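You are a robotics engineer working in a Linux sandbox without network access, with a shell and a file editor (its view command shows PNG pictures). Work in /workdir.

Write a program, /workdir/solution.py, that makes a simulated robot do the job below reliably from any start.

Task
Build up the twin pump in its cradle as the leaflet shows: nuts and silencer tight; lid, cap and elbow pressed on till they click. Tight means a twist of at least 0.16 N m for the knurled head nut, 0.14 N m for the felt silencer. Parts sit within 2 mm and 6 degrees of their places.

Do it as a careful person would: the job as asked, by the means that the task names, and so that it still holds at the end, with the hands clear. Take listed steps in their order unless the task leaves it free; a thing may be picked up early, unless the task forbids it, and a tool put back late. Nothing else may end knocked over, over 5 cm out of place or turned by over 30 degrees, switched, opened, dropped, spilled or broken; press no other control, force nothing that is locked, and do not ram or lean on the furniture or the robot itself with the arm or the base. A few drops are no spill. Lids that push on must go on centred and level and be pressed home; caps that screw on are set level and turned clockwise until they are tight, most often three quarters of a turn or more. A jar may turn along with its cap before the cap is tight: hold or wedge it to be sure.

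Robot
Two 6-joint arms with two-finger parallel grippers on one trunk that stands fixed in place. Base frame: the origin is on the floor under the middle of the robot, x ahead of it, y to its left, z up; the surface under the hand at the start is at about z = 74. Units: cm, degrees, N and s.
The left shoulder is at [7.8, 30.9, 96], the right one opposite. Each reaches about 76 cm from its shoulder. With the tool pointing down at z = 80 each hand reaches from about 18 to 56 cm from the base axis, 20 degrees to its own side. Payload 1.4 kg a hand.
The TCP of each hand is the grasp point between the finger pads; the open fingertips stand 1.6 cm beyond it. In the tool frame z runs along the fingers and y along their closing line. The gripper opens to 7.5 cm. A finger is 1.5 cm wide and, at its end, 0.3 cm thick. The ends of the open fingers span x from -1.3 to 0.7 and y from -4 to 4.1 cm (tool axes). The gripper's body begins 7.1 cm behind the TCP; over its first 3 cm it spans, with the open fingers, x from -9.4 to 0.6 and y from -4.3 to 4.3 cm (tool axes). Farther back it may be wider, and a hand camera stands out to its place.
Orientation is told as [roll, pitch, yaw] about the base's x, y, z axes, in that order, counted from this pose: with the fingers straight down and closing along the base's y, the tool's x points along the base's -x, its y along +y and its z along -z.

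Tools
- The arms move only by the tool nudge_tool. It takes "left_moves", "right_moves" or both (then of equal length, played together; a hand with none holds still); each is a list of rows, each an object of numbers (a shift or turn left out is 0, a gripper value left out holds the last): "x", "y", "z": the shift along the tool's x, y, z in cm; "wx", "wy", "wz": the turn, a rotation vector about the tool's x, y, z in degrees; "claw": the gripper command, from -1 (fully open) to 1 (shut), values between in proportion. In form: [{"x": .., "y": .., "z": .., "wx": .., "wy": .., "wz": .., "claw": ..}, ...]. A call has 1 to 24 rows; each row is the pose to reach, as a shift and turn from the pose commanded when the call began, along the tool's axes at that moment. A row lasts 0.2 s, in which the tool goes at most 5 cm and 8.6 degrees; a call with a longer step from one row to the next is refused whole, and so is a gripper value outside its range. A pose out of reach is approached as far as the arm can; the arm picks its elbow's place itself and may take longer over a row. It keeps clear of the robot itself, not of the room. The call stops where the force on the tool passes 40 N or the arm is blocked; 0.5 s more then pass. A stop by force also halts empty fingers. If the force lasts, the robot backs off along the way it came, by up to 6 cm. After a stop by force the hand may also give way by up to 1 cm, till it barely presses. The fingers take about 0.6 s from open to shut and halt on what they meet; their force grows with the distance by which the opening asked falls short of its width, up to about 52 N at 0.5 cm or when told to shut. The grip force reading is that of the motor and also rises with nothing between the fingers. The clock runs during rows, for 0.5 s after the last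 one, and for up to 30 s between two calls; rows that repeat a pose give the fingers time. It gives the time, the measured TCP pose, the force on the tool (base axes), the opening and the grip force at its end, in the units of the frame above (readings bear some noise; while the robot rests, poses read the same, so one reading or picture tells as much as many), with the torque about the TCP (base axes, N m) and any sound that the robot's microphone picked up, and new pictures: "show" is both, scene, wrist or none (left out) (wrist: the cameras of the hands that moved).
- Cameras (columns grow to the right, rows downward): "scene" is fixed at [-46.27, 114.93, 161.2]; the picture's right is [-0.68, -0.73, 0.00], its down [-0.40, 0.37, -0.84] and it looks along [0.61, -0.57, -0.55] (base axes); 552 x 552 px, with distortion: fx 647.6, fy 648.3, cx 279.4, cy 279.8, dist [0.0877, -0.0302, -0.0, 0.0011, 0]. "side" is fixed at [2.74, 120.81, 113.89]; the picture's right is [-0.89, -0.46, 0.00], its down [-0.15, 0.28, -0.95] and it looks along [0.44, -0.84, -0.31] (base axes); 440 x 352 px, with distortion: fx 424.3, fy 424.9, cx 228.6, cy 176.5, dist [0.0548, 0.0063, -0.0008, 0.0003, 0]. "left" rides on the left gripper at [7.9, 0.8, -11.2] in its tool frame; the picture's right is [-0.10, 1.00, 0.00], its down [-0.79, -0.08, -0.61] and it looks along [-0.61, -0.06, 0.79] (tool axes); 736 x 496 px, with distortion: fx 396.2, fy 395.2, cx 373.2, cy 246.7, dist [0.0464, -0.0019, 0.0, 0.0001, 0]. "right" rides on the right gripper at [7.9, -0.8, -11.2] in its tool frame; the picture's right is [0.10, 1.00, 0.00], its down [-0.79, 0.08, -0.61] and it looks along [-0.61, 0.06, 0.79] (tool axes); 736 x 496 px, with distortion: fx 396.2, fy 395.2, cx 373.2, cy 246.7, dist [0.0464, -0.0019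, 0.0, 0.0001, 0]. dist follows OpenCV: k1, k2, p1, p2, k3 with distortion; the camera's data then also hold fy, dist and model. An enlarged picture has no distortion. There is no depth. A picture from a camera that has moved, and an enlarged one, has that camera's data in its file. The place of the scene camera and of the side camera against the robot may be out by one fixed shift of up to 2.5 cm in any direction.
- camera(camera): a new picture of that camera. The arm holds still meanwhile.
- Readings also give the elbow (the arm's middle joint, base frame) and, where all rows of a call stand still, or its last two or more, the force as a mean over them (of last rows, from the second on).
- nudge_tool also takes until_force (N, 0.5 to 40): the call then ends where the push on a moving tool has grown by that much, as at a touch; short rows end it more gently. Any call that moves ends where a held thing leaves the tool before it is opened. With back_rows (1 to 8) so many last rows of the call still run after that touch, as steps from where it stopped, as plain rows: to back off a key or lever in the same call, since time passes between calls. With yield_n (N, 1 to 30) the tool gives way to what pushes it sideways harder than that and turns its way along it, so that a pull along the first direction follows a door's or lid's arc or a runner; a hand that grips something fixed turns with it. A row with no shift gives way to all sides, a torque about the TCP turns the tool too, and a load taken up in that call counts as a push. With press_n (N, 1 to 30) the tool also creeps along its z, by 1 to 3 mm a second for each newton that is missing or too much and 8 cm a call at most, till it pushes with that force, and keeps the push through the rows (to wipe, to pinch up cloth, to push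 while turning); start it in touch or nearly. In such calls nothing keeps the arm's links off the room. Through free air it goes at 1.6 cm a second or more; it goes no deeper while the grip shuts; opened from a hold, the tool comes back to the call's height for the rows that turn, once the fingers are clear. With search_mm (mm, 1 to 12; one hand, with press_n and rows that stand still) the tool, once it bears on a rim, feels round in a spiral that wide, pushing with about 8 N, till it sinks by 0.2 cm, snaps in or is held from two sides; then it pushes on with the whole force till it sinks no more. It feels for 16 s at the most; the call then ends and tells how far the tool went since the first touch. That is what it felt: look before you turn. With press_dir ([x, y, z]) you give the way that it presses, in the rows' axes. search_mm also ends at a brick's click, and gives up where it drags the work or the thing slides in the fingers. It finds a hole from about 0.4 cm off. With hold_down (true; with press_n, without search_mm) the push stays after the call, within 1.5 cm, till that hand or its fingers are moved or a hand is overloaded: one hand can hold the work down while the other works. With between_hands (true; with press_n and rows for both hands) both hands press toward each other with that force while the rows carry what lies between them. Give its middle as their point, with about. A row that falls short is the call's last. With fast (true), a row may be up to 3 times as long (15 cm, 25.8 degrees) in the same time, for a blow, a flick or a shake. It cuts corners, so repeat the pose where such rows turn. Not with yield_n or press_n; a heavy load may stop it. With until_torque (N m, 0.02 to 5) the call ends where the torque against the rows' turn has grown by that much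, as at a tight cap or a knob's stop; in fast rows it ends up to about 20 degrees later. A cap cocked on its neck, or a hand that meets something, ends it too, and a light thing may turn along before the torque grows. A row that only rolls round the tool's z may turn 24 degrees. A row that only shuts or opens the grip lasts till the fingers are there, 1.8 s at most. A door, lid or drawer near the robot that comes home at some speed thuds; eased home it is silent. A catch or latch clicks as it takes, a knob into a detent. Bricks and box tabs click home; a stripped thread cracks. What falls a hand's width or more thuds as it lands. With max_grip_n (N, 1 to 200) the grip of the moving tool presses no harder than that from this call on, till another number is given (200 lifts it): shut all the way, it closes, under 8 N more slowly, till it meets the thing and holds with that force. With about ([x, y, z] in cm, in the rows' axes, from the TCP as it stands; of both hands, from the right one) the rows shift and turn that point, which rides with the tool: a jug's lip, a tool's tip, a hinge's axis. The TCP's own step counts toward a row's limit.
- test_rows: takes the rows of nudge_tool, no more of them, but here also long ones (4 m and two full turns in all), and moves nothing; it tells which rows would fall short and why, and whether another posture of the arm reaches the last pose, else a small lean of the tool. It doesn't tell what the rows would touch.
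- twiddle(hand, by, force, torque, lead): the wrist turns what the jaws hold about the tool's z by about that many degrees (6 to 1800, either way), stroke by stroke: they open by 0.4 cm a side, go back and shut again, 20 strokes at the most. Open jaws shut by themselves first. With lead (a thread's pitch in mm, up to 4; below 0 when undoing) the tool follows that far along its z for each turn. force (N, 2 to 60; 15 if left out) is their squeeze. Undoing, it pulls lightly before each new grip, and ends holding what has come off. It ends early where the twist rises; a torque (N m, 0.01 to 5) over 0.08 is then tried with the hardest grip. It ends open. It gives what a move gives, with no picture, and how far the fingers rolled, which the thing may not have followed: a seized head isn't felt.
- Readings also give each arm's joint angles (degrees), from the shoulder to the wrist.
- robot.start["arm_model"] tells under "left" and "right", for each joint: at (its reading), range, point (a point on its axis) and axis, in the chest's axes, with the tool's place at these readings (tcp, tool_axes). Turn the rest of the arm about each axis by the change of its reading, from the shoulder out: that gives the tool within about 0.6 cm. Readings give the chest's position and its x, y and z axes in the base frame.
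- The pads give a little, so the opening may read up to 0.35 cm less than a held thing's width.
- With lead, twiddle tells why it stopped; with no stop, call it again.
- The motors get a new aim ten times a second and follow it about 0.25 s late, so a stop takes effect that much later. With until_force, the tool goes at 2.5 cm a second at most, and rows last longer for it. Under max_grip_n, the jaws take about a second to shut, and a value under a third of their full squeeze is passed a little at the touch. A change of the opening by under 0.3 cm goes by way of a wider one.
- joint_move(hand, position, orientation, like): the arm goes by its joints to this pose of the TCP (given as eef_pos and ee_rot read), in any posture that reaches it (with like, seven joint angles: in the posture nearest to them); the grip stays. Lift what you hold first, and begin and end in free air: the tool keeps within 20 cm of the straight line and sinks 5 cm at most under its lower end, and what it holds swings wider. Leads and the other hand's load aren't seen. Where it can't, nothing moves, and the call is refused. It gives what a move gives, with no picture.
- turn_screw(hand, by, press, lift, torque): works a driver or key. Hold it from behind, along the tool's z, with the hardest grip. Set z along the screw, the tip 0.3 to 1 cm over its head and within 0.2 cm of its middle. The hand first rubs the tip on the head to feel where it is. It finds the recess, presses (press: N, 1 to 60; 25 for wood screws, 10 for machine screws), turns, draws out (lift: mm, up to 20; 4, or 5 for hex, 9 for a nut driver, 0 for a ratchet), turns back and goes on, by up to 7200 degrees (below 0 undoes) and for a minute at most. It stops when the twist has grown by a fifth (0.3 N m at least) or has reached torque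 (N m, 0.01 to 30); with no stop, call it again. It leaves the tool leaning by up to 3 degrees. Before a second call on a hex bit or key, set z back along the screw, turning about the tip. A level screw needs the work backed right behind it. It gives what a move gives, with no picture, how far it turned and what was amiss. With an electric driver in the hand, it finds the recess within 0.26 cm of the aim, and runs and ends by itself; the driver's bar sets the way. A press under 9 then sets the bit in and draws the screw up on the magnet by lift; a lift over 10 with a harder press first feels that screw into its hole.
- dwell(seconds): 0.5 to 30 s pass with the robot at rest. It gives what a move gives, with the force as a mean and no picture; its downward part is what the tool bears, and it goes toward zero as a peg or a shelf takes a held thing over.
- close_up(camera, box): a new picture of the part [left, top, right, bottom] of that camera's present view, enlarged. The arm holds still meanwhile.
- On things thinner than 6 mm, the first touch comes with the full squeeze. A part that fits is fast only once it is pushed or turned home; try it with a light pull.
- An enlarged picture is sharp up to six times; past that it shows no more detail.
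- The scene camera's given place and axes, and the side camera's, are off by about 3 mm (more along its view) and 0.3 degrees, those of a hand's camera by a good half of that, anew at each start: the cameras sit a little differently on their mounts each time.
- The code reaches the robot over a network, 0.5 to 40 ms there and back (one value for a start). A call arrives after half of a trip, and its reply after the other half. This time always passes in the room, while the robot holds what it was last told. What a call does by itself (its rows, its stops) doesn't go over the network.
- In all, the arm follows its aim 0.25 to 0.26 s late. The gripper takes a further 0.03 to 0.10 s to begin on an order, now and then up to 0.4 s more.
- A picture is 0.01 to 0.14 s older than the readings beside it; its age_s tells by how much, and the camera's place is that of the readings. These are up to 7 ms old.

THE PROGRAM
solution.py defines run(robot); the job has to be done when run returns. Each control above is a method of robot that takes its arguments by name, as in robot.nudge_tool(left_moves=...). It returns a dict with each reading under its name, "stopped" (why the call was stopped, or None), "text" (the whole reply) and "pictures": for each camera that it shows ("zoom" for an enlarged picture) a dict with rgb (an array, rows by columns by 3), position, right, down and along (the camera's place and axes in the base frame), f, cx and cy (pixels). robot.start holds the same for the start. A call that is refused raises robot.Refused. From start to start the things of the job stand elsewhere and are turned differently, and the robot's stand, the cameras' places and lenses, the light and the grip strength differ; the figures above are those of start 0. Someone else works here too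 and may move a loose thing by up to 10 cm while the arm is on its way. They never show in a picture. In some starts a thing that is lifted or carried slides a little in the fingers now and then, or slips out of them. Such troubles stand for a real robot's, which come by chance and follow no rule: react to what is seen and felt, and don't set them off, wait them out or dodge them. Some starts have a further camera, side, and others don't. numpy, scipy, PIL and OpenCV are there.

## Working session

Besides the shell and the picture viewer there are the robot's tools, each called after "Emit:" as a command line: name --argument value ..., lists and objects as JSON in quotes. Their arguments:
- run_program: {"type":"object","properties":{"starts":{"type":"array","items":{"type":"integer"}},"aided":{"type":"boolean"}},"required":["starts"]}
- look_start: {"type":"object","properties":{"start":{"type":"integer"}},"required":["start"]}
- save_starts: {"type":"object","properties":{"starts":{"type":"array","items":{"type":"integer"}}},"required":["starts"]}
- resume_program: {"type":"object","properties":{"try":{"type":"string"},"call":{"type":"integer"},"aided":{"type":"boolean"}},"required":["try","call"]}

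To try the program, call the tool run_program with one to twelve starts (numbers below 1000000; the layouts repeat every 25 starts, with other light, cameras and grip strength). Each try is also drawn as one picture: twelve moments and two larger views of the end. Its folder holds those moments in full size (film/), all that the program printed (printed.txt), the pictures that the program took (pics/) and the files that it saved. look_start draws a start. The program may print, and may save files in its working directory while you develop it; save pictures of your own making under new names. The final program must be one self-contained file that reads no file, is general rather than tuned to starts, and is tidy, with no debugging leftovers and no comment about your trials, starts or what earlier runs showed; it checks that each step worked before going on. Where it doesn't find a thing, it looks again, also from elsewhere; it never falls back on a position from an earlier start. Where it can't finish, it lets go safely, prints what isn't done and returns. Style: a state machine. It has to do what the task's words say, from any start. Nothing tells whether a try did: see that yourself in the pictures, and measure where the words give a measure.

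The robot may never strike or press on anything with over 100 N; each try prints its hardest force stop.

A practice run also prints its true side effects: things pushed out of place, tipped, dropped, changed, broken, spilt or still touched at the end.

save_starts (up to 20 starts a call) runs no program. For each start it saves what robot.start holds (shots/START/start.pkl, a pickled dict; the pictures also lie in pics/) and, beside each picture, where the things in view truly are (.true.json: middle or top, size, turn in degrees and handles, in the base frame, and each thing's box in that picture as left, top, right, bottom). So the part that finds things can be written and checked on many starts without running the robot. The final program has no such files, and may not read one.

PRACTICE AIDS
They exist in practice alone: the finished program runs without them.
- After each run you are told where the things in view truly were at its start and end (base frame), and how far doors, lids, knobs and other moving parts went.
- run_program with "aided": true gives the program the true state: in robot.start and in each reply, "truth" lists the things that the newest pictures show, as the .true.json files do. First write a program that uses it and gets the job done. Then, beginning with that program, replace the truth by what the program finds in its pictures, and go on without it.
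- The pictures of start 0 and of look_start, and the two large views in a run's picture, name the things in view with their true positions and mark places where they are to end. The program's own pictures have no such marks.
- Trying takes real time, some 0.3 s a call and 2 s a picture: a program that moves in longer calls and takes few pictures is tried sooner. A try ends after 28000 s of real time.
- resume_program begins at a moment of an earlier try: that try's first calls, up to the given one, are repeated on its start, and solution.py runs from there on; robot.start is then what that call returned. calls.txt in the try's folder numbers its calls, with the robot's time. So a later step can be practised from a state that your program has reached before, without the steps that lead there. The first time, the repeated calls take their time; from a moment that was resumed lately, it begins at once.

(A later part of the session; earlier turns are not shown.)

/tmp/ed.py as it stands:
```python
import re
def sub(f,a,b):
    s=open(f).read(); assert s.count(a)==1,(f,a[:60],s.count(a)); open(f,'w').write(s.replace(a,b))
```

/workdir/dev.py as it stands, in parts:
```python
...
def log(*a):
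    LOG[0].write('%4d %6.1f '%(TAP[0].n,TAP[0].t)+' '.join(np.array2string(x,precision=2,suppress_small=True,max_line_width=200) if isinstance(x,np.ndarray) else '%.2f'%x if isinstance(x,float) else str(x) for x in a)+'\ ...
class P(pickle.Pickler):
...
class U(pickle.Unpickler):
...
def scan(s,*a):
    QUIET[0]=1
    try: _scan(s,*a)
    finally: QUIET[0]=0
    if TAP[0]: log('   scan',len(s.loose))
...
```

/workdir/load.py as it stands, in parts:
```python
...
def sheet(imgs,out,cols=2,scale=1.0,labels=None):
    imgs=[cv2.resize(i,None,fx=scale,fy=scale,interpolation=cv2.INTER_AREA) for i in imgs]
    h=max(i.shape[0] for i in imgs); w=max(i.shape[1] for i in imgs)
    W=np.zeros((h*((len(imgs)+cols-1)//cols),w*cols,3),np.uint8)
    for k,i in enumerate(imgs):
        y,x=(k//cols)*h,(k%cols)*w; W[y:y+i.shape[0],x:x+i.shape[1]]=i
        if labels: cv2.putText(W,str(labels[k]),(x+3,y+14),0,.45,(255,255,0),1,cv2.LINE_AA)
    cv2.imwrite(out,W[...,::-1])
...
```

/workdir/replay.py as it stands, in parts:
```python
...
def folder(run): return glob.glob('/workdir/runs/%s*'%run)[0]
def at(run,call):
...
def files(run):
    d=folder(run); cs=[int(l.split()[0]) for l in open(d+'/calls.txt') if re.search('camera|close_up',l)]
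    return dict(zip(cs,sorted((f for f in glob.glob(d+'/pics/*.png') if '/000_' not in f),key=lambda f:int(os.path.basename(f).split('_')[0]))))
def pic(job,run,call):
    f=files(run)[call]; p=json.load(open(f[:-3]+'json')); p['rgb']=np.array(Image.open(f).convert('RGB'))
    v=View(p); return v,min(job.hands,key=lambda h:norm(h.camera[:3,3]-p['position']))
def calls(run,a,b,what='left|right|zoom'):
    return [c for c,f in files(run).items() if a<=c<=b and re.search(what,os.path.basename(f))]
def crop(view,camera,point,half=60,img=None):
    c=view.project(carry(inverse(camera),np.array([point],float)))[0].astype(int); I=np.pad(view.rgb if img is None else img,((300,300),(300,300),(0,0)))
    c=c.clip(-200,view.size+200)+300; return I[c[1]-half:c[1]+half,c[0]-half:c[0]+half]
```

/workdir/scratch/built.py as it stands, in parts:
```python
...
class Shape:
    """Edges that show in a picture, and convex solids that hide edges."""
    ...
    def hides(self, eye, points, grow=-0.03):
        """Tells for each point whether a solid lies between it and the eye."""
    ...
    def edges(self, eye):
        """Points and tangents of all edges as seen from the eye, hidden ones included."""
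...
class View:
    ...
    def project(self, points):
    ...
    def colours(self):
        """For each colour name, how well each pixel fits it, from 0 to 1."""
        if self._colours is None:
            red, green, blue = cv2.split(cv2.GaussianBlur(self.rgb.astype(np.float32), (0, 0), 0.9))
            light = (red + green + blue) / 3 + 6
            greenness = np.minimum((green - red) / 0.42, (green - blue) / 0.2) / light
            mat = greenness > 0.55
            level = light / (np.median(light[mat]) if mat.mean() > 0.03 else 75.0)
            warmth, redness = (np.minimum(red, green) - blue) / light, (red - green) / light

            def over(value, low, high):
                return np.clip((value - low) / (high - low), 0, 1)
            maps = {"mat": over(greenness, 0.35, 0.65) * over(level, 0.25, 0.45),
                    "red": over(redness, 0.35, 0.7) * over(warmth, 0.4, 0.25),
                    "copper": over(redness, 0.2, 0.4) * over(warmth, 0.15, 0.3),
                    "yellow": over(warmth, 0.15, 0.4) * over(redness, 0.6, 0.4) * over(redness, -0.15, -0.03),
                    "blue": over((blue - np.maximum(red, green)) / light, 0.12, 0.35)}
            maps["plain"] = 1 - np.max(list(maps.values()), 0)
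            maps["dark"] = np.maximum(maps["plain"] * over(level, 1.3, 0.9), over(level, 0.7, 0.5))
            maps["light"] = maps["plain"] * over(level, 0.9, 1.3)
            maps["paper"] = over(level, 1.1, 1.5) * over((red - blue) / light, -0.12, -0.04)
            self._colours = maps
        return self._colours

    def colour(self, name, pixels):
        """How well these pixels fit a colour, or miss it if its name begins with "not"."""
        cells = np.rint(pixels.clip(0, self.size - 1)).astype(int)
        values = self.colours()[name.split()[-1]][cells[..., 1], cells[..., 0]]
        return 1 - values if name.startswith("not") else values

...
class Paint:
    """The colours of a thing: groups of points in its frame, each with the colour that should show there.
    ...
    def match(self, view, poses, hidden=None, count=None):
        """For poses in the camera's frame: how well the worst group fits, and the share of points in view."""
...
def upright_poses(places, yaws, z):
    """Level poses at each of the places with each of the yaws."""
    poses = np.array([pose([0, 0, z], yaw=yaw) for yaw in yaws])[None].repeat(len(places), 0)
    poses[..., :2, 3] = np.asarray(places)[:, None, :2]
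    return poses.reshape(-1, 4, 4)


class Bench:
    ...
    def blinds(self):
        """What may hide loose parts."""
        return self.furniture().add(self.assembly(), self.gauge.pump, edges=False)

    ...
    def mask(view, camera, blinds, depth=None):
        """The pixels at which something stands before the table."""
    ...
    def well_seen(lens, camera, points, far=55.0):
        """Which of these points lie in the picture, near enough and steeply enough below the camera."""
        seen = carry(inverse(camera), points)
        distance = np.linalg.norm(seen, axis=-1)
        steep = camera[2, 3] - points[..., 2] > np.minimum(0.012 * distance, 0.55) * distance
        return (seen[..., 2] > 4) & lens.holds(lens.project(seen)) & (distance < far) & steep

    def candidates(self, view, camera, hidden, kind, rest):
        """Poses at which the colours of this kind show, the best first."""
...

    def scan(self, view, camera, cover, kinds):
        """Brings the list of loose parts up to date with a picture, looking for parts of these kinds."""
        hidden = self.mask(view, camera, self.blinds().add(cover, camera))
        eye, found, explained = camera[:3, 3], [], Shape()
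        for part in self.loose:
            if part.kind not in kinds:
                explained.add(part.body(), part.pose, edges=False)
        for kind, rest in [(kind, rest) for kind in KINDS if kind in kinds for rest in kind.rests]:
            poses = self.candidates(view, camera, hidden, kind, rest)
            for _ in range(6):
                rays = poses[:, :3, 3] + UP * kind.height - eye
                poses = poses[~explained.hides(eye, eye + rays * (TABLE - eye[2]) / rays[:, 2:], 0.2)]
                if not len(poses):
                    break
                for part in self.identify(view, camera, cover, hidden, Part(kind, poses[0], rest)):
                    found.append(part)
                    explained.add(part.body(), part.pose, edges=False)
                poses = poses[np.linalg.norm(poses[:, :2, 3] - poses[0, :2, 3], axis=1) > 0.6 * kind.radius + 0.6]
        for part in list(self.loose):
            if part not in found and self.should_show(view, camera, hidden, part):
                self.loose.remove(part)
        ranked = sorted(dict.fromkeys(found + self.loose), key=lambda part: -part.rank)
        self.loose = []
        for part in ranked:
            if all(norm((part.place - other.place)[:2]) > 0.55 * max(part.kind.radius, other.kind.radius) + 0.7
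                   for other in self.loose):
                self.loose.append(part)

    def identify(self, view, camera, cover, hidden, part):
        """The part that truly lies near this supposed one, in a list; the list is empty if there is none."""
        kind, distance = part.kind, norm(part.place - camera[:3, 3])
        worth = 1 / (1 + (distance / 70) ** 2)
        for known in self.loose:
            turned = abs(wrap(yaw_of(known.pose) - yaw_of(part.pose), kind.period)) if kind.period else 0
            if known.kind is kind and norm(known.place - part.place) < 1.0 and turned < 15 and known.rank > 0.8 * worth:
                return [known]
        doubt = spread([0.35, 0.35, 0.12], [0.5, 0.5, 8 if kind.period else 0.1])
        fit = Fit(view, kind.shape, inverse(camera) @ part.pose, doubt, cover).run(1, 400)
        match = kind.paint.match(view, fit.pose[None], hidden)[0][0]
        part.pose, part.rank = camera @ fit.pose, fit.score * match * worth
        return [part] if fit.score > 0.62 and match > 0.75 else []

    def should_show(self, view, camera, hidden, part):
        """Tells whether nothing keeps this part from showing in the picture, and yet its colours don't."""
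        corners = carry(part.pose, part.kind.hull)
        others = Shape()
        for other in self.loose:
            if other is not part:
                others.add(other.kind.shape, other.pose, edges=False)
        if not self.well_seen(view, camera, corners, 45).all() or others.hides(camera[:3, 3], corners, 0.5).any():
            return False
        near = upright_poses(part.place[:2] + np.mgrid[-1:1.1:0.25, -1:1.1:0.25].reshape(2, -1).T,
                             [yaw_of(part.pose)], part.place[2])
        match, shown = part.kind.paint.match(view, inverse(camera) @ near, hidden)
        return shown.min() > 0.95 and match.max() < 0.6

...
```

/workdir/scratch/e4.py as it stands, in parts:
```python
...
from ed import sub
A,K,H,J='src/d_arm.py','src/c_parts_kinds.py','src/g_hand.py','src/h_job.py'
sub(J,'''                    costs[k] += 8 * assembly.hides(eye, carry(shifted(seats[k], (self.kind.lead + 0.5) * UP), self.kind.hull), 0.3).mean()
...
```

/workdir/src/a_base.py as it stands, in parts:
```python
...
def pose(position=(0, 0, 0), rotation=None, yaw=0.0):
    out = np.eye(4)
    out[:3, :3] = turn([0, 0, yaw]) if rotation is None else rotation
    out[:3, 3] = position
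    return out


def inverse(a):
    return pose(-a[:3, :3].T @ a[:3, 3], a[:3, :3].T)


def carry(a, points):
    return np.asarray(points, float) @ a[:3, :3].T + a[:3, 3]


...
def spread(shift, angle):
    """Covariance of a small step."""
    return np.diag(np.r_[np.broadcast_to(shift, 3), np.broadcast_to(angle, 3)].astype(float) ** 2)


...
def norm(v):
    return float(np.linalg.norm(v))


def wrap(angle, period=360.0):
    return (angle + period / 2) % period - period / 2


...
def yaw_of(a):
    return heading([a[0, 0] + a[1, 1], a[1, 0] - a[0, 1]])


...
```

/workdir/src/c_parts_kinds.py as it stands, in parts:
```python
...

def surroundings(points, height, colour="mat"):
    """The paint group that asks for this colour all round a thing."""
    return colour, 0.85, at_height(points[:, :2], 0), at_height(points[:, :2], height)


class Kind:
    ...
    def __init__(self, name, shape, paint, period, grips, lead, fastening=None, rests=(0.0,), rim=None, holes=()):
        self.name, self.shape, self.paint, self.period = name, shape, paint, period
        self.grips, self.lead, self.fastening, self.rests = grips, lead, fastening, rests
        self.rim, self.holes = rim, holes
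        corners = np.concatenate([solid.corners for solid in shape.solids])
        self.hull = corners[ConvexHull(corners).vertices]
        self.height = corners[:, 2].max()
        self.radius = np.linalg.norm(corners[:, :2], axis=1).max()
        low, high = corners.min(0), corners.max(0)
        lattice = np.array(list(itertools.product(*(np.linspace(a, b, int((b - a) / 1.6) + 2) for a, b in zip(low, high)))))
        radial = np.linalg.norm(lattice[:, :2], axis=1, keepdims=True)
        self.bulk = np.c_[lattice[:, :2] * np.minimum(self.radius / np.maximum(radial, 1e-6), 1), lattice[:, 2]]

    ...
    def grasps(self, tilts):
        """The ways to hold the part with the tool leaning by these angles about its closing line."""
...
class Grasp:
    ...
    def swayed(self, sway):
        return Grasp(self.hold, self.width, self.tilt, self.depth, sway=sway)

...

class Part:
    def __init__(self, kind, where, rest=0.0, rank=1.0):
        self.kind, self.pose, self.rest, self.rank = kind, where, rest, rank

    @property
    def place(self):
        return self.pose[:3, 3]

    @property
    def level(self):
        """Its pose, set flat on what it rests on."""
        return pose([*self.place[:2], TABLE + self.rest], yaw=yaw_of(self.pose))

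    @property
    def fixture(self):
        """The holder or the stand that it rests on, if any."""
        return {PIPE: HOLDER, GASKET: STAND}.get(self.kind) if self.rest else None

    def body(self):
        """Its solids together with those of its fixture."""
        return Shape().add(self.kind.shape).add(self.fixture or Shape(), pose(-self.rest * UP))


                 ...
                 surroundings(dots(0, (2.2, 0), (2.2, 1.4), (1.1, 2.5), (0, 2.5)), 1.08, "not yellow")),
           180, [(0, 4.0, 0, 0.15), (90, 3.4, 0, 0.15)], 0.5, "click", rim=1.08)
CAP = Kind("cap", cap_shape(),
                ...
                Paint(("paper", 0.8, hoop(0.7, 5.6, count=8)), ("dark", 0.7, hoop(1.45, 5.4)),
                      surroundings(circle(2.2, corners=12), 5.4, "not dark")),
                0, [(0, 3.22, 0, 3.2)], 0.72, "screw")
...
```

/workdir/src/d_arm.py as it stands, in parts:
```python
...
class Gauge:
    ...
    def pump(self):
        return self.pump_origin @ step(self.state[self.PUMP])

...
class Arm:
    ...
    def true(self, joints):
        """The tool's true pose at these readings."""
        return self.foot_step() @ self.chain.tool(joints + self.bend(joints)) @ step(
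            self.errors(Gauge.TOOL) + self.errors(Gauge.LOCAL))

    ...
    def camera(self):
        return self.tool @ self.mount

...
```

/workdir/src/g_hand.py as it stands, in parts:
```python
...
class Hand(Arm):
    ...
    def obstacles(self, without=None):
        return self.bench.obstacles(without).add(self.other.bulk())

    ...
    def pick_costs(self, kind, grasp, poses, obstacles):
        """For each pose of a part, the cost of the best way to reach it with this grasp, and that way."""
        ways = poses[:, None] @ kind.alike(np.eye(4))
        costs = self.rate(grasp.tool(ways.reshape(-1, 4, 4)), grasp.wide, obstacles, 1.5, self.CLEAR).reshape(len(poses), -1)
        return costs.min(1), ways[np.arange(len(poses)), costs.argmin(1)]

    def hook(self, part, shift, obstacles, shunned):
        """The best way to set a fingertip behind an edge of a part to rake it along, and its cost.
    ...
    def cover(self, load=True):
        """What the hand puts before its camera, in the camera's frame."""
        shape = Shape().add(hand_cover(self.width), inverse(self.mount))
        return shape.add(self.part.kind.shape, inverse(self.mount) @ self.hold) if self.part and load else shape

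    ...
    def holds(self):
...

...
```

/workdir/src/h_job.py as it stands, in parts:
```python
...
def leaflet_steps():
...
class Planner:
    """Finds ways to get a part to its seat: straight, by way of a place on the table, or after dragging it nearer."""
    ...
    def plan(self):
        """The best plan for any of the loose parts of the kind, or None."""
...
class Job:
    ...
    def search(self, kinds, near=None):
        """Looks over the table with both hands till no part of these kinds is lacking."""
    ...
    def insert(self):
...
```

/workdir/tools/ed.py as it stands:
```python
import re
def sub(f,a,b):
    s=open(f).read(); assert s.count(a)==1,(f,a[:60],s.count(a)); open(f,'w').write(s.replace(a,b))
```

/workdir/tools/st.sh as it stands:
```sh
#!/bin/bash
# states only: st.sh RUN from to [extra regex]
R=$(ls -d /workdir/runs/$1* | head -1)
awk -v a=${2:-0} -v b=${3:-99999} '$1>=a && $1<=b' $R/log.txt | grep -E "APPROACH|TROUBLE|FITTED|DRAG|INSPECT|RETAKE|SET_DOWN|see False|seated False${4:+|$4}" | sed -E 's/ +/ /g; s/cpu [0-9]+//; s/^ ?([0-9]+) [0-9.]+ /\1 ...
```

```bash
cd /workdir && cat > scratch/v1.py <<'E'
from replay import *
job=at('028_start113',532)
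part=job.plan.part; kind=part.kind; obs=job.bench.obstacles(part); P=job.bench.gauge.pump[:3,3]
pl=Planner(job.bench,job.fitter,job.step)
for yaw in (157,177,130,90):
  for x in (-9.8,-8.5):
    ys=np.arange(-16,17,2.0)
    poses=upright_poses(np.c_[np.full(len(ys),x),ys]+P[:2],[yaw],TABLE)
    for name,gs in (('now',kind.grasps([0,15,30,40])),('all',kind.grasps(Planner.TILTS)),('sw8',[g.swayed(s) for g in kind.grasps(Planner.TILTS) for s in(-8,8)])):
        c=np.min([h.pick_costs(kind,g,poses,obs)[0] for g in gs for h in job.hands],0)
        print(yaw,x,name,''.join('.' if np.isinf(v) else str(min(int(v),9)) for v in c))
for y0 in (-1.5,-5.5):
  part.pose=pose(P*[1,1,0]+[-9.8,y0,TABLE],yaw=157 if y0>-2 else 177)
  for L in (-14,-10,-7,-5,-3,3,5,7,10,14):
    print(y0,L,[round(h.hook(part,np.array([0,L,0.]),obs,[])[0],1) for h in job.hands],end=' | ')
  print()
E
time ./py scratch/v1.py
```

```text
157 -9.8 now 0001........10000
157 -9.8 all 0001........10000
157 -9.8 sw8 0001.......100000
157 -8.5 now 0001.....11111000
157 -8.5 all 0000.....11111000
157 -8.5 sw8 000001...11111000
177 -9.8 now 000...........100
177 -9.8 all 000...........100
177 -9.8 sw8 0002..........000
177 -8.5 now 001............00
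177 -8.5 all 0012...........00
177 -8.5 sw8 0001..........100
130 -9.8 now 0001.......111000
130 -9.8 all 0001.......111000
130 -9.8 sw8 000111....1110000
130 -8.5 now 000..........1000
130 -8.5 all 00011.....1111000
130 -8.5 sw8 000001....2111000
90 -9.8 now 000111.....211000
90 -9.8 all 00011111.11111000
90 -9.8 sw8 000111....1110000
90 -8.5 now 001...........100
90 -8.5 all 00011........1100
90 -8.5 sw8 00001111.11111100
-1.5 -14 [np.float64(3.3), inf] | -1.5 -10 [np.float64(3.7), inf] | -1.5 -7 [np.float64(3.7), inf] | -1.5 -5 [np.float64(3.9), inf] | -1.5 -3 [np.float64(2.2), inf] | -1.5 3 [np.float64(2.1), np.float64(7.3)] | -1.5 5 [np.float64(2.1), inf] | -1.5 7 [np.float64(2.1), inf] | -1.5 10 [inf, inf] | -1.5 14 [inf, inf] | 
-5.5 -14 [np.float64(2.2), np.float64(1.1)] | -5.5 -10 [np.float64(2.1), np.float64(1.1)] | -5.5 -7 [np.float64(2.3), np.float64(1.4)] | -5.5 -5 [np.float64(2.3), np.float64(1.4)] | -5.5 -3 [np.float64(3.6), np.float64(1.5)] | -5.5 3 [np.float64(1.3), np.float64(4.2)] | -5.5 5 [np.float64(1.8), np.float64(4.5)] | -5.5 7 [np.float64(1.8), np.float64(7.1)] | -5.5 10 [np.float64(1.8), inf] | -5.5 14 [np.float64(1.7), inf] | 
real	1m42.169s
user	1m39.529s
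sys	0m0.847s
```

```bash
cd /workdir && cat > scratch/paints.py <<'E'
from replay import *
import collections
R=collections.defaultdict(list); crops=collections.defaultdict(list)
def groups(view,kind,where,hidden):
    out=[]
    for g in kind.paint.groups:
        p=Paint(); p.groups=[(g[0],g[1],1.0)]
        pts=carry(where,g[1]); px=view.project(pts); c=px.clip(0,view.size-1).astype(int)
        seen=(view.holds(px)&~hidden[c[...,1],c[...,0]]).all(0); v=view.colour(g[0],px).max(0)
        out.append(((v*seen).sum()+.27)/(seen.sum()+.3)/g[2])
    return out
for d in sorted(glob.glob('/workdir/runs/028_*')):
    run=os.path.basename(d); F=files(run)
    for l in open(d+'/log.txt'):
        m=re.match(r' *(\d+) +\S+ (TAKE|DRAG) ',l)
        if not m: continue
        n=int(m.group(1)); job=U(open('%s/ck/%d.pkl'%(d,n),'rb')).load(); h=job.plan.hand; part=job.plan.part
        c=max(k for k in F if k<=n); view,_=pic(job,run,c)
        hidden=job.bench.mask(view,h.camera,job.bench.blinds().add(h.cover(),h.camera))
        R[part.kind.name].append((run[-3:],c,groups(view,part.kind,inverse(h.camera)@part.pose,hidden)))
for k,v in R.items():
    A=np.array([x[2] for x in v]); print(k,len(A),'min',A.min(0),'p10',np.percentile(A,10,axis=0),'worst',[(x[0],x[1]) for x in sorted(v,key=lambda x:min(x[2]))[:3]])
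E
time ./py scratch/paints.py; W=120 tools/st.sh 028_start106 0 3000 "fit (valve|silver)" | grep -B2 "see False" | grep -E "fit|see False" | head -24
```

```text
capacitor 16 min [1.22 1.53 0.89] p10 [1.24 1.64 1.06] worst [('106', 55), ('109', 56), ('113', 47)]
lid 22 min [1.11 1.17] p10 [1.11 1.17] worst [('100', 127), ('101', 142), ('103', 132)]
cap 19 min [1.07 1.02 1.11] p10 [1.14 1.67 1.17] worst [('106', 428), ('101', 187), ('103', 241)]
sleeve 31 min [1.17 1.12] p10 [1.19 1.17] worst [('109', 213), ('119', 294), ('106', 528)]
valve plate 50 min [1.16 0.95 0.67] p10 [1.17 1.05 1.12] worst [('106', 677), ('106', 701), ('106', 751)]
reed valve 34 min [1.33 1.17] p10 [1.33 1.17] worst [('101', 417), ('106', 941), ('113', 558)]
gasket 33 min [1.17 1.1  1.17] p10 [1.17 1.1  1.17] worst [('100', 644), ('100', 689), ('100', 717)]
black head 36 min [1.1  2.12 1.02] p10 [1.13 2.21 1.15] worst [('109', 778), ('109', 744), ('124', 957)]
silver head 22 min [1.05 2.21 0.66] p10 [1.2  2.21 0.66] worst [('106', 1302), ('106', 1342), ('106', 1372)]
nut 41 min [1.25 1.12] p10 [1.25 1.17] worst [('109', 1101), ('100', 1342), ('109', 1112)]
elbow 9 min [1.42 2.2  1.17] p10 [1.42 2.2  1.17] worst [('103', 1862), ('100', 1471), ('100', 1502)]
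silencer 6 min [1.25 1.36 1.17] p10 [1.25 1.38 1.17] worst [('100', 1542), ('100', 1568), ('103', 1935)]
pipe 9 min [1.33 1.11] p10 [1.33 1.11] worst [('100', 1653), ('100', 1678), ('103', 2006)]
414 see False [28.98 43.61 74.01] 30.00 tips [28.99 43.62 76.77]
422 see False [28.98 43.61 74. ] 45.00 tips [28.79 43.25 83.11]
476 see False [19.61 48.94 74. ] 14.45 tips [19.8 48.99 83.16]
677 fit valve plate 0.98 196 [0.19 -0.1 0.09 0.01 -0.11 -0.04]
679 fit valve plate 0.98 196 [-0.08 -0.08 -0.04 -0.07 0.11 0.04]
679 see False [31.2 -12.89 74.01] -140.00 tips [31.56 -13.04 76.09]
687 fit valve plate 0.97 197 [-0.16 0.06 0.11 0.05 -0.05 0.14]
687 see False [31.2 -12.89 74. ] -140.00 tips [31.73 -12.42 82.47]
695 fit valve plate 0.98 181 [0.1 0.12 0.11 0.03 -0.03 -0.38]
695 see False [31.19 -12.79 74. ] -139.74 tips [32.23 -12.2 83.36]
701 fit valve plate 0.98 196 [0.32 0.06 0.04 -0.01 -0.01 -0.91]
703 fit valve plate 0.98 196 [0.05 0.07 0.07 0.05 0.06 -0.02]
703 see False [31.21 -12.81 74.01] -140.02 tips [31.29 -12.79 76.11]
711 fit valve plate 0.98 197 [-0.04 0.05 0.08 0.05 -0.02 0.16]
711 see False [31.21 -12.81 74. ] -140.02 tips [31.52 -12.38 82.47]
721 fit valve plate 0.99 156 [-0.14 -0.04 0.05 0.01 0.04 0.19]
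721 see False [31.26 -12.9 74. ] -139.98 tips [31.94 -12.28 83.2 ]
727 fit valve plate 0.99 196 [0.15 -0.12 0.06 0. -0.05 -0.06]
729 fit valve plate 0.98 196 [0.01 0.02 0.03 0.01 0.05 0.04]
729 see False [31.24 -12.85 74.01] -139.99 tips [31.3 -12.83 76.05]
737 fit valve plate 0.98 197 [-0.13 0.04 0.11 0.03 -0.05 0.21]
737 see False [31.24 -12.85 74. ] -139.99 tips [31.66 -12.53 82.58]
745 fit valve plate 0.98 199 [0.62 0.2 0.06 0.05 0.02 0.36]
745 see False [31.57 -12.39 74. ] -140.42 tips [32.4 -11.72 83.03]
real	0m59.457s
user	0m51.352s
sys	0m4.170s
```

```bash
cd /workdir && cat > scratch/v2.py <<'E'
from replay import *
ims=[]
for run,c in (('028_start106',677),('028_start106',1302),('028_start106',55)):
    job=at(run,c); v,h=pic(job,run,c); ims+= [v.rgb,np.dstack([(v.colours()['mat']*255).astype(np.uint8)]*3)]
sheet(ims,'tmp.png',2,0.55)
E
./py scratch/v2.py
```

```text
(no output)
```

View /workdir/tmp.png

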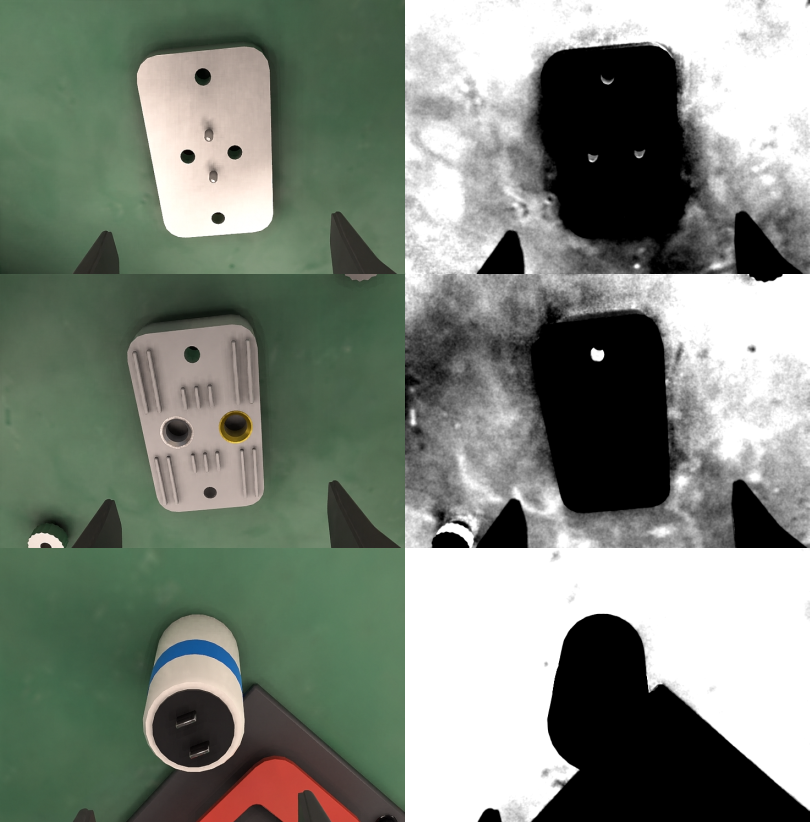

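```bash
cd /workdir && cat > scratch/cast.py <<'E'
from load import *
from PIL import Image
rows=[]
for d in sorted(glob.glob('/workdir/runs/028_*'))+sorted(glob.glob('/workdir/shots/*')):
    out=[]
    for cam in('left','right'):
        A=[]
        for f in sorted(glob.glob(d+'/pics/*%s.png'%cam))[:14]:
            I=np.array(Image.open(f).convert('RGB'))[::4,::4].astype(float); r,g,b=I.transpose(2,0,1); l=(r+g+b)/3+6
            m=np.minimum((g-r)/.42,(g-b)/.2)/l>0.3
            if m.mean()>.1: A.append([np.median(((g-r)/l/.42)[m]),np.median(((g-b)/l/.2)[m]),np.median(l[m])])
        if A: rows.append((os.path.basename(d)[-3:],cam[0],*np.median(A,0),*np.min(A,0)[:2]))
A=np.array([r[2:] for r in rows]); print(len(A)); print(np.percentile(A,[0,5,25,50,75,95,100],axis=0))
for k in (0,1):
    print([(r[0],r[1],round(r[2],2),round(r[3],2)) for r in sorted(rows,key=lambda r:r[2+k])[:4]])
E
./py scratch/cast.py | sed 's/np.float64//g'
```

```text
74
[[  0.8    0.69  61.67   0.58   0.52]
 [  0.83   0.98  64.21   0.72   0.87]
 [  0.95   1.21  74.75   0.81   1.12]
 [  0.99   1.32  79.88   0.96   1.23]
 [  1.03   1.42  85.67   1.02   1.41]
 [  1.08   1.57 103.25   1.08   1.57]
 [  1.12   1.72 111.67   1.12   1.72]]
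[('15', 'r', (0.8), (1.66)), ('119', 'r', (0.81), (1.38)), ('8', 'l', (0.82), (1.44)), ('106', 'l', (0.83), (1.49))]
[('101', 'r', (1.02), (0.69)), ('12', 'r', (1.12), (0.86)), ('103', 'r', (0.97), (0.91)), ('101', 'l', (1.03), (0.94))]
```

```bash
cd /workdir && cp -r src scratch/src_A && cat > scratch/e1.py <<'E'
import sys; sys.path.insert(0,'tools')
from ed import sub
V,K,A,B,H,J=['src/%s.py'%n for n in('b_vision','c_parts_kinds','d_arm','f_bench','g_hand','h_job')]
sub(V,'''            greenness = np.minimum((green - red) / 0.42, (green - blue) / 0.2) / light
''','''            greens = np.array([(green - red) / 0.42, (green - blue) / 0.2]) / light
            greenish = greens.min(0)[::4, ::4] > 0.3
            if greenish.mean() > 0.25:
                greens /= np.median(greens[:, ::4, ::4][:, greenish], axis=1).clip(0.55, 1)[:, None, None]
            greenness = greens.min(0)
''')
sub(K,'''def surroundings(points, height, colour="mat"):
    """The paint group that asks for this colour all round a thing."""
    return colour, 0.85, at''','''def surroundings(points, height, colour="mat", enough=0.85):
    """The paint group that asks for this colour all round a thing."""
    return colour, enough, at''')
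sub(K,'5.4, "not dark"))','5.4, "not dark", 0.55))')
sub(K,'[(0, 4.0, 0, 0.15), (90, 3.4, 0, 0.15)]','[(0, 4.0, 0, 0.35), (90, 3.4, 0, 0.35)]')
sub(K,'''        low, high = corners.min(0), corners.max(0)
        lattice''','''        self.inner = -ConvexHull(corners[:, :2]).equations[:, 2].max()
        low, high = corners.min(0), corners.max(0)
        lattice''')
sub(K,'''class Part:
    def __init__(self, kind, where, rest=0.0, rank=1.0):
        self.kind, self.pose, self.rest, self.rank = kind, where, rest, rank
''','''class Part:
    """A part that has been seen. `rank` tells how well, `belief` how often, less the times that it failed to show."""

    SURE = 4

    def __init__(self, kind, where, rest=0.0):
        self.kind, self.pose, self.rest = kind, where, rest
        self.rank, self.belief = 0.0, 1

    def clashes(self, other):
        return norm((self.place - other.place)[:2]) < max(self.kind.inner + other.kind.inner, 2.3)

    def confirm(self, sighting):
        """Takes in another sighting of the part. Its pose turns no more than the part's symmetry asks for."""
        self.belief = min(self.belief + 1, self.SURE)
        if sighting.rank > self.rank:
            turned = wrap(yaw_of(sighting.pose) - yaw_of(self.pose))
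            self.pose = sighting.pose @ pose(yaw=wrap(turned, self.kind.period or 1e-6) - turned)
            self.rest, self.rank = sighting.rest, sighting.rank
''')
s=open(B).read()
a=s.index('    def scan(self'); b=s.index('    def should_show')
s=s[:a]+'''    def scan(self, view, camera, cover, kinds):
        """Brings the list of loose parts up to date with a picture, looking for parts of these kinds."""
        hidden = self.mask(view, camera, self.blinds().add(cover, camera))
        for part in self.loose:
            part.belief -= self.should_show(view, camera, hidden, part)
        self.loose = [part for part in self.loose if part.belief > 0]
        eye, explained = camera[:3, 3], Shape()
        for kind in KINDS:
            for rest in kind.rests if kind in kinds else ():
                poses = self.candidates(view, camera, hidden, kind, rest)
                for _ in range(6):
                    rays = poses[:, :3, 3] + UP * kind.height - eye
                    poses = poses[~explained.hides(eye, eye + rays * (TABLE - eye[2]) / rays[:, 2:], 0.2)]
                    if not len(poses):
                        break
                    part = Part(kind, poses[0], rest)
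                    if self.identify(view, camera, cover, hidden, part):
                        self.note(part)
                        explained.add(part.body(), part.pose, edges=False)
                    poses = poses[np.linalg.norm(poses[:, :2, 3] - poses[0, :2, 3], axis=1) > 0.6 * kind.radius + 0.6]
            for part in self.loose:
                if part.kind is kind and part.belief > 1:
                    explained.add(part.body(), part.pose, edges=False)

    def identify(self, view, camera, cover, hidden, part):
        """Tells whether a supposed part is truly there, and sets its pose and rank by its edges."""
        kind, worth = part.kind, 1 / (1 + (norm(part.place - camera[:3, 3]) / 70) ** 2)
        for known in self.loose:
            turned = wrap(yaw_of(known.pose) - yaw_of(part.pose), kind.period or 1e-6)
            if known.kind is kind and norm(known.place - part.place) < 0.8 and abs(turned) < 15 and known.rank > 0.8 * worth:
                return True
        doubt = spread([0.35, 0.35, 0.12], [0.5, 0.5, 8 if kind.period else 0.1])
        fit = Fit(view, kind.shape, inverse(camera) @ part.pose, doubt, cover).run(1, 400)
        match = kind.paint.match(view, fit.pose[None], hidden)[0][0]
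        part.pose, part.rank = camera @ fit.pose, fit.score * match * worth
        return fit.score > 0.62 and match > 0.75

    def note(self, part):
        """Enters a sighting: as a known part, or as a new one that takes the place of doubtful ones."""
        rivals = [known for known in self.loose if known.clashes(part)]
        twins = [known for known in rivals if known.kind is part.kind]
        if twins:
            twins[0].confirm(part)
            self.loose = [known for known in self.loose if known not in twins[1:]]
        elif all(known.belief == 1 and known.rank < part.rank for known in rivals):
            self.loose = [known for known in self.loose if known not in rivals] + [part]

'''+s[b:]
open(B,'w').write(s)
E
./py scratch/e1.py && cat > scratch/resurvey.py <<'E'
"""replays the survey pictures of runs with the present scan code"""
from replay import *
for run in sys.argv[1:]:
    d=folder(run); L=open(d+'/log.txt').read()
    a=int(re.search(r'(\d+) +\S+ SURVEY',L).group(1)); b=int(re.search(r'(\d+) +\S+ CHOOSE',L).group(1))
    end=U(open('%s/ck/%d.pkl'%(d,b),'rb')).load(); bench=end.bench; old=bench.loose; bench.loose=[]
    T=pickle.load(open('/workdir/shots/%d/start.pkl'%(int(d.split('start')[1])%25),'rb')) if 0 else None
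    t0=time.process_time(); cs=calls(run,a+1,b,'left|right'); hist=[]
    for c in cs:
        job=at(run,c); 
        for h in job.hands: h.gauge=end.bench.gauge
        v,h=pic(job,run,c); t1=time.process_time(); bench.scan(v,h.camera,h.cover(),KINDS); hist.append((len(bench.loose),sum(p.belief>1 for p in bench.loose),round(time.process_time()-t1,1)))
    print(run,len(cs),'cpu',np.mean([x[2] for x in hist]).round(1),[x[:2] for x in hist[-3:]])
    need=[s.kind for s in leaflet_steps()]
    for k in KINDS:
        ps=[p for p in bench.loose if p.kind is k]
        if len(ps)!=need.count(k): print('   ',k.name,[(p.place[:2].round(0).tolist(),p.belief,round(float(p.rank),2)) for p in ps])
    print('    weak',[p.kind.name for p in bench.loose if p.belief<2])
E
(./py scratch/resurvey.py 028_start10{0,1,3,5,6,9} > tmp_a.txt 2>&1 &  ./py scratch/resurvey.py 028_start1{13,14,18,19,22,24} > tmp_b.txt 2>&1; wait); cat tmp_a.txt tmp_b.txt | cut -c1-250
```

```text
028_start100 11 cpu 1.8 [(21, np.int64(11)), (21, np.int64(13)), (22, np.int64(14))]
    pipe [([25.0, 22.0], 1, 0.38), ([25.0, 26.0], 2, 0.63)]
    nut [([37.0, -17.0], np.int64(3), 0.76), ([52.0, 13.0], np.int64(3), 0.64), ([26.0, 35.0], np.int64(1), 0.41), ([58.0, 48.0], np.int64(2), 0.79), ([60.0, 75.0], 2, 0.6)]
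    weak ['gasket', 'pipe', 'gasket', 'cap', 'nut', 'black head', 'silencer', 'sleeve']
028_start101 24 cpu 1.7 [(20, np.int64(20)), (20, np.int64(20)), (20, np.int64(20))]
    weak []
028_start103 11 cpu 1.9 [(18, np.int64(12)), (19, np.int64(14)), (20, np.int64(15))]
    weak ['valve plate', 'nut', 'nut', 'reed valve', 'black head']
028_start105 11 cpu 2.2 [(19, np.int64(11)), (19, np.int64(11)), (20, np.int64(13))]
    weak ['sleeve', 'gasket', 'nut', 'gasket', 'capacitor', 'black head', 'silver head']
028_start106 10 cpu 2.3 [(20, np.int64(12)), (20, np.int64(15)), (20, np.int64(15))]
    weak ['silencer', 'lid', 'nut', 'black head', 'nut']
028_start109 10 cpu 1.7 [(20, np.int64(10)), (20, np.int64(12)), (20, np.int64(16))]
    weak ['silver head', 'pipe', 'reed valve', 'sleeve']
028_start113 6 cpu 2.0 [(14, 1), (19, np.int64(2)), (20, np.int64(4))]
    weak ['silver head', 'valve plate', 'elbow', 'nut', 'pipe', 'reed valve', 'lid', 'sleeve', 'black head', 'nut', 'valve plate', 'capacitor', 'reed valve', 'nut', 'nut', 'silencer']
028_start114 11 cpu 2.0 [(19, np.int64(17)), (20, np.int64(17)), (21, np.int64(17))]
    cap [([48.0, 66.0], np.int64(4), 0.7), ([39.0, 65.0], np.int64(1), 0.44)]
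    weak ['black head', 'cap', 'gasket', 'elbow']
028_start118 24 cpu 1.7 [(20, np.int64(18)), (20, np.int64(18)), (20, np.int64(18))]
    silver head []
    nut [([45.0, -19.0], np.int64(2), 0.46), ([54.0, 65.0], np.int64(4), 0.62), ([23.0, 36.0], np.int64(1), 0.48), ([39.0, 49.0], 4, 0.72), ([24.0, -7.0], 1, 0.55)]
    weak ['nut', 'nut']
028_start119 13 cpu 2.1 [(18, np.int64(13)), (19, np.int64(15)), (20, np.int64(15))]
    weak ['reed valve', 'silencer', 'gasket', 'silver head', 'nut']
028_start122 9 cpu 1.9 [(20, np.int64(9)), (20, np.int64(10)), (21, np.int64(13))]
    silencer []
    cap [([57.0, 39.0], 2, 0.76), ([58.0, 27.0], 1, 0.69)]
    nut [([44.0, -5.0], 3, 0.65), ([39.0, 65.0], np.int64(1), 0.53), ([49.0, 17.0], 1, 0.65), ([51.0, -5.0], 2, 0.51), ([20.0, 71.0], 2, 0.74)]
    weak ['gasket', 'valve plate', 'sleeve', 'nut', 'elbow', 'cap', 'nut', 'lid']
028_start124 6 cpu 2.0 [(12, 0), (15, 1), (20, np.int64(3))]
    weak ['lid', 'silver head', 'valve plate', 'reed valve', 'nut', 'nut', 'pipe', 'gasket', 'sleeve', 'elbow', 'gasket', 'capacitor', 'black head', 'valve plate', 'silencer', 'cap', 'nut']
```

```bash
cd /workdir && cat > scratch/sil.py <<'E'
"""detection of the silencer in all full pictures before it is moved"""
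from replay import *
ims=[];labs=[]
for run in sys.argv[1:]:
    d=folder(run); L=open(d+'/log.txt').read()
    a=int(re.search(r'(\d+) +\S+ SURVEY',L).group(1)); b=int(re.search(r'(\d+) +\S+ CHOOSE',L).group(1))
    end=U(open('%s/ck/%d.pkl'%(d,b),'rb')).load(); bench=end.bench
    sil=[p for p in bench.loose if p.kind is SILENCER]
    if not sil: continue
    sil=sil[0]; out=[]
    for c in calls(run,a+1,b,'left|right'):
        job=at(run,c)
        for h in job.hands: h.gauge=end.bench.gauge
        v,h=pic(job,run,c); cam=h.camera; hid=bench.mask(v,cam,bench.blinds().add(h.cover(),cam))
        if not bench.well_seen(v,cam,carry(sil.pose,SILENCER.hull)).all(): continue
        near=upright_poses(sil.place[:2]+np.mgrid[-1.5:1.6:.15,-1.5:1.6:.15].reshape(2,-1).T,[0],TABLE)
        m,sh=SILENCER.paint.match(v,inverse(cam)@near,hid); k=np.argmax(m*(sh>.65))
        if sh[k]<=.65: continue
        p=Part(SILENCER,near[k]); keep=bench.loose; bench.loose=[]; ok=bench.identify(v,cam,h.cover(),hid,p); bench.loose=keep
        near=upright_poses(sil.place[:2]+np.mgrid[-5:5:.2,-5:5:.2].reshape(2,-1).T,[0],TABLE)
        mc,sc=CAP.paint.match(v,inverse(cam)@near,hid)
        out.append('%d:%.2f/%.2f%s c%.2f'%(norm(sil.place-cam[:3,3]),m[k],p.rank,'' if ok else 'X',(mc*(sc>.65)).max()))
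        if not ok or m[k]<.8: ims.append(cv2.resize(crop(v,cam,sil.place+3*UP,40),None,fx=2,fy=2)); labs.append(run[-3:]+' '+out[-1][:12])
    print(run[-3:],' '.join(out))
if ims: sheet(ims,'tmp.png',6,1,labs)
E
./py scratch/sil.py 028_start1{00,01,03,05,06,09,13,14,18,19,22,24}
```

```text
100 40:0.23/0.56 c0.73 52:0.30/0.10X c0.39 37:1.00/0.73 c0.99
103 41:1.00/0.73 c0.98 35:1.00/0.78 c0.95 41:0.99/0.62 c0.96
105 49:0.98/0.55 c0.98 50:0.97/0.47 c0.96 37:1.00/0.74 c0.98
106 
109 51:0.98/0.54 c0.96
113 40:0.99/0.65 c0.97
114 54:0.96/0.50 c0.96 46:0.22/0.49 c0.87
118 51:0.45/0.52 c0.99 50:0.30/0.43 c0.50 41:0.99/0.66 c0.97 48:0.98/0.57 c0.96
119 31:1.00/0.79 c0.96
122 39:0.97/0.61 c0.96
124 40:0.99/0.67 c0.97
```

View /workdir/tmp.png

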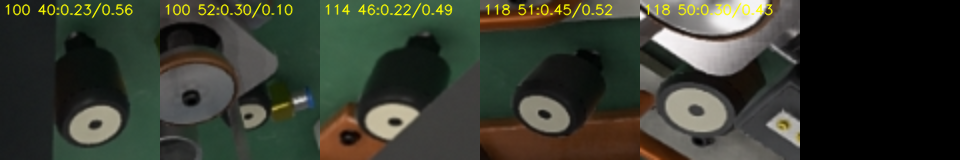

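```bash
cd /workdir && cat > scratch/v3.py <<'E'
from replay import *
run='028_start118'; d=folder(run)
T=json.load(open(sorted(glob.glob('/workdir/shots/18/pics/*scene*.true.json'))[0]))
T=T.get('things',T) if isinstance(T,dict) else T
print([(t['name'],t.get('centre')) for t in T if 'head' in t['name'] and 'nut' not in t['name'] or 'pipe' in t['name']])
L=open(d+'/log.txt').read(); a=int(re.search(r'(\d+) +\S+ SURVEY',L).group(1)); b=int(re.search(r'(\d+) +\S+ CHOOSE',L).group(1))
end=U(open('%s/ck/%d.pkl'%(d,b),'rb')).load(); bench=end.bench; print(bench.gauge.pump[:3,3],[(p.kind.name,p.place[:2].round()) for p in bench.loose if p.kind in(PIPE,BLACK_HEAD,PLATE)])
pipe=[p for p in bench.loose if p.kind is PIPE][0]; tp=np.array([t['centre'] for t in T if 'pipe' in t['name']][0])
P=np.array([t['centre'] for t in T if 'silver' in t['name']][0])-tp+pipe.place; P[2]=TABLE; print(P)
ims=[];labs=[]
for c in calls(run,a+1,b,'left|right'):
    job=at(run,c)
    for h in job.hands: h.gauge=bench.gauge
    v,h=pic(job,run,c); cam=h.camera
    if not bench.well_seen(v,cam,P[None],70).all(): continue
    hid=bench.mask(v,cam,bench.blinds().add(h.cover(),cam))
    near=upright_poses(P[:2]+np.mgrid[-3:3:.3,-3:3:.3].reshape(2,-1).T,range(0,360,15),TABLE)
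    m,sh=SILVER_HEAD.paint.match(v,inverse(cam)@near,hid); k=np.argmax(m*(sh>.65))
    ims.append(cv2.resize(crop(v,cam,P+UP,70),None,fx=1.3,fy=1.3)); labs.append('%d d%d %.2f %.2f'%(c,norm(P-cam[:3,3]),m[k],sh[k]))
sheet(ims,'tmp.png',5,1,labs)
E
./py scratch/v3.py
```

```text
[('head gasket', [35.5, 68.0, 75.8]), ('black intake head', [67.6, 69.6, 75.1]), ('head gasket', [52.0, -16.0, 75.8]), ('silver outlet head', [19.5, -1.1, 75.1]), ('copper link pipe', [24.0, 26.0, 76.4])]
[36.74 26.44 74.31] [('valve plate', array([ 27., -20.])), ('black head', array([66., 70.])), ('valve plate', array([57., 48.])), ('pipe', array([23., 26.]))]
[18.27 -0.86 74.  ]
```

View /workdir/tmp.png

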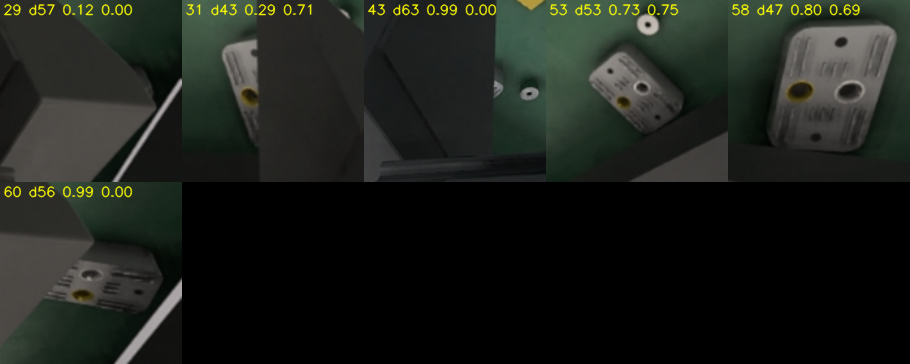

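```bash
cd /workdir && cat > scratch/e2.py <<'E'
import sys; sys.path.insert(0,'tools')
from ed import sub
V,K,A,B,H,J=['src/%s.py'%n for n in('b_vision','c_parts_kinds','d_arm','f_bench','g_hand','h_job')]
sub(V,'''            mat = greenness > 0.55
            level = light / (np.median(light[mat]) if mat.mean() > 0.03 else 75.0)
''','''            level = light / self.mat_light(light, greenness > 0.55)
''')
sub(V,'''    def colour(self, name, pixels):''','''    def mat_light(self, light, mat):
        """How bright the mat is about each pixel, so that things in the shade keep their colours."""
        usual = np.median(light[mat]) if mat.mean() > 0.03 else 75.0
        total, weight = (cv2.GaussianBlur(values[::4, ::4].astype(np.float32), (0, 0), 7) for values in (light * mat, mat))
        return cv2.resize(((total + 0.05 * usual) / (weight + 0.05)).clip(0.55 * usual, usual), tuple(self.size.tolist()))

    def colour(self, name, pixels):''')
sub(K,'''        return norm((self.place - other.place)[:2]) < max(self.kind.inner + other.kind.inner, 2.3)
''','''        least = max(self.kind.inner + other.kind.inner, self.kind.radius * (self.kind is other.kind), 2.3)
        return norm((self.place - other.place)[:2]) < least
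''')
sub(B,'''                    if self.identify(view, camera, cover, hidden, part):
                        self.note(part)
''','''                    if self.identify(view, camera, cover, hidden, part):
                        self.note(part)
''')
sub(B,'''                if part.kind is kind and part.belief > 1:
''','''                if part.kind is kind:
''')
sub(B,'''        """Enters a sighting: as a known part, or as a new one that takes the place of doubtful ones."""''',
'''        """Enters a sighting: as a known part, or as a new one that takes the place of doubtful, less marked ones."""''')
sub(B,'''known.belief == 1 and known.rank < part.rank for''','''known.belief < 3 and KINDS.index(known.kind) > KINDS.index(part.kind) for''')
sub(B,'''            part.belief -= self.should_show(view, camera, hidden, part)
''','''            if self.should_show(view, camera, hidden, part):
                part.belief -= 1
''')
E
./py scratch/e2.py; (./py scratch/resurvey.py 028_start10{0,1,3,5,6,9} > tmp_a.txt 2>&1 &  ./py scratch/resurvey.py 028_start1{13,14,18,19,22,24} > tmp_b.txt 2>&1; wait); cat tmp_a.txt tmp_b.txt | grep -v weak | cut -c1-250; ./py scratch/paints.py | cut -c1-100
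```

```text
028_start100 11 cpu 1.6 [(20, 11), (20, 13), (21, 14)]
    nut [([37.0, -17.0], 3, 0.76), ([52.0, 13.0], 3, 0.64), ([26.0, 35.0], 1, 0.41), ([58.0, 48.0], 2, 0.79), ([60.0, 75.0], 2, 0.6)]
028_start101 24 cpu 1.6 [(20, 20), (20, 20), (20, 20)]
028_start103 11 cpu 1.8 [(18, 12), (19, 14), (20, 15)]
028_start105 11 cpu 1.7 [(19, 11), (19, 11), (20, 13)]
028_start106 10 cpu 1.7 [(20, 13), (20, 15), (20, 15)]
028_start109 10 cpu 1.5 [(20, 10), (20, 12), (20, 16)]
028_start113 6 cpu 1.8 [(14, 1), (19, 2), (20, 4)]
028_start114 11 cpu 1.7 [(19, 16), (20, 16), (21, 17)]
    cap [([49.0, 66.0], 4, 0.69), ([39.0, 65.0], 1, 0.44)]
028_start118 24 cpu 1.4 [(21, 19), (21, 19), (21, 19)]
    nut [([45.0, -19.0], 2, 0.46), ([54.0, 65.0], 4, 0.62), ([23.0, 36.0], 1, 0.48), ([39.0, 49.0], 4, 0.72), ([24.0, -7.0], 1, 0.55)]
028_start119 13 cpu 1.7 [(18, 13), (19, 15), (20, 15)]
028_start122 9 cpu 1.6 [(19, 9), (19, 10), (20, 13)]
028_start124 6 cpu 2.0 [(11, 1), (14, 2), (20, 3)]
capacitor 16 min [1.22 1.53 0.89] p10 [1.22 1.64 1.06] worst [('106', 55), ('109', 56), ('113', 47)]
lid 22 min [1.11 1.17] p10 [1.11 1.17] worst [('100', 127), ('101', 142), ('103', 132)]
cap 19 min [1.07 1.02 1.17] p10 [1.14 1.37 1.17] worst [('106', 428), ('101', 187), ('103', 241)]
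sleeve 31 min [0.45 1.17] p10 [0.59 1.17] worst [('113', 306), ('101', 243), ('109', 255)]
valve plate 50 min [1.16 0.95 1.16] p10 [1.17 1.05 1.17] worst [('119', 440), ('103', 427), ('124', 
reed valve 34 min [1.33 1.17] p10 [1.33 1.17] worst [('101', 417), ('106', 941), ('113', 558)]
gasket 33 min [1.17 1.1  1.17] p10 [1.17 1.1  1.17] worst [('100', 644), ('100', 689), ('100', 717)]
black head 36 min [0.95 2.12 1.1 ] p10 [1.06 2.21 1.17] worst [('109', 778), ('114', 699), ('122', 8
silver head 22 min [1.14 2.21 1.17] p10 [1.23 2.21 1.17] worst [('109', 818), ('101', 760), ('119', 
nut 41 min [1.25 1.17] p10 [1.25 1.17] worst [('100', 1342), ('109', 1112), ('114', 957)]
elbow 9 min [1.42 2.2  1.17] p10 [1.42 2.2  1.17] worst [('103', 1862), ('100', 1471), ('100', 1502)
silencer 6 min [1.25 1.28 1.81] p10 [1.25 1.29 1.81] worst [('100', 1542), ('100', 1568), ('103', 19
pipe 9 min [1.33 1.11] p10 [1.33 1.11] worst [('100', 1653), ('100', 1678), ('103', 2006)]
```

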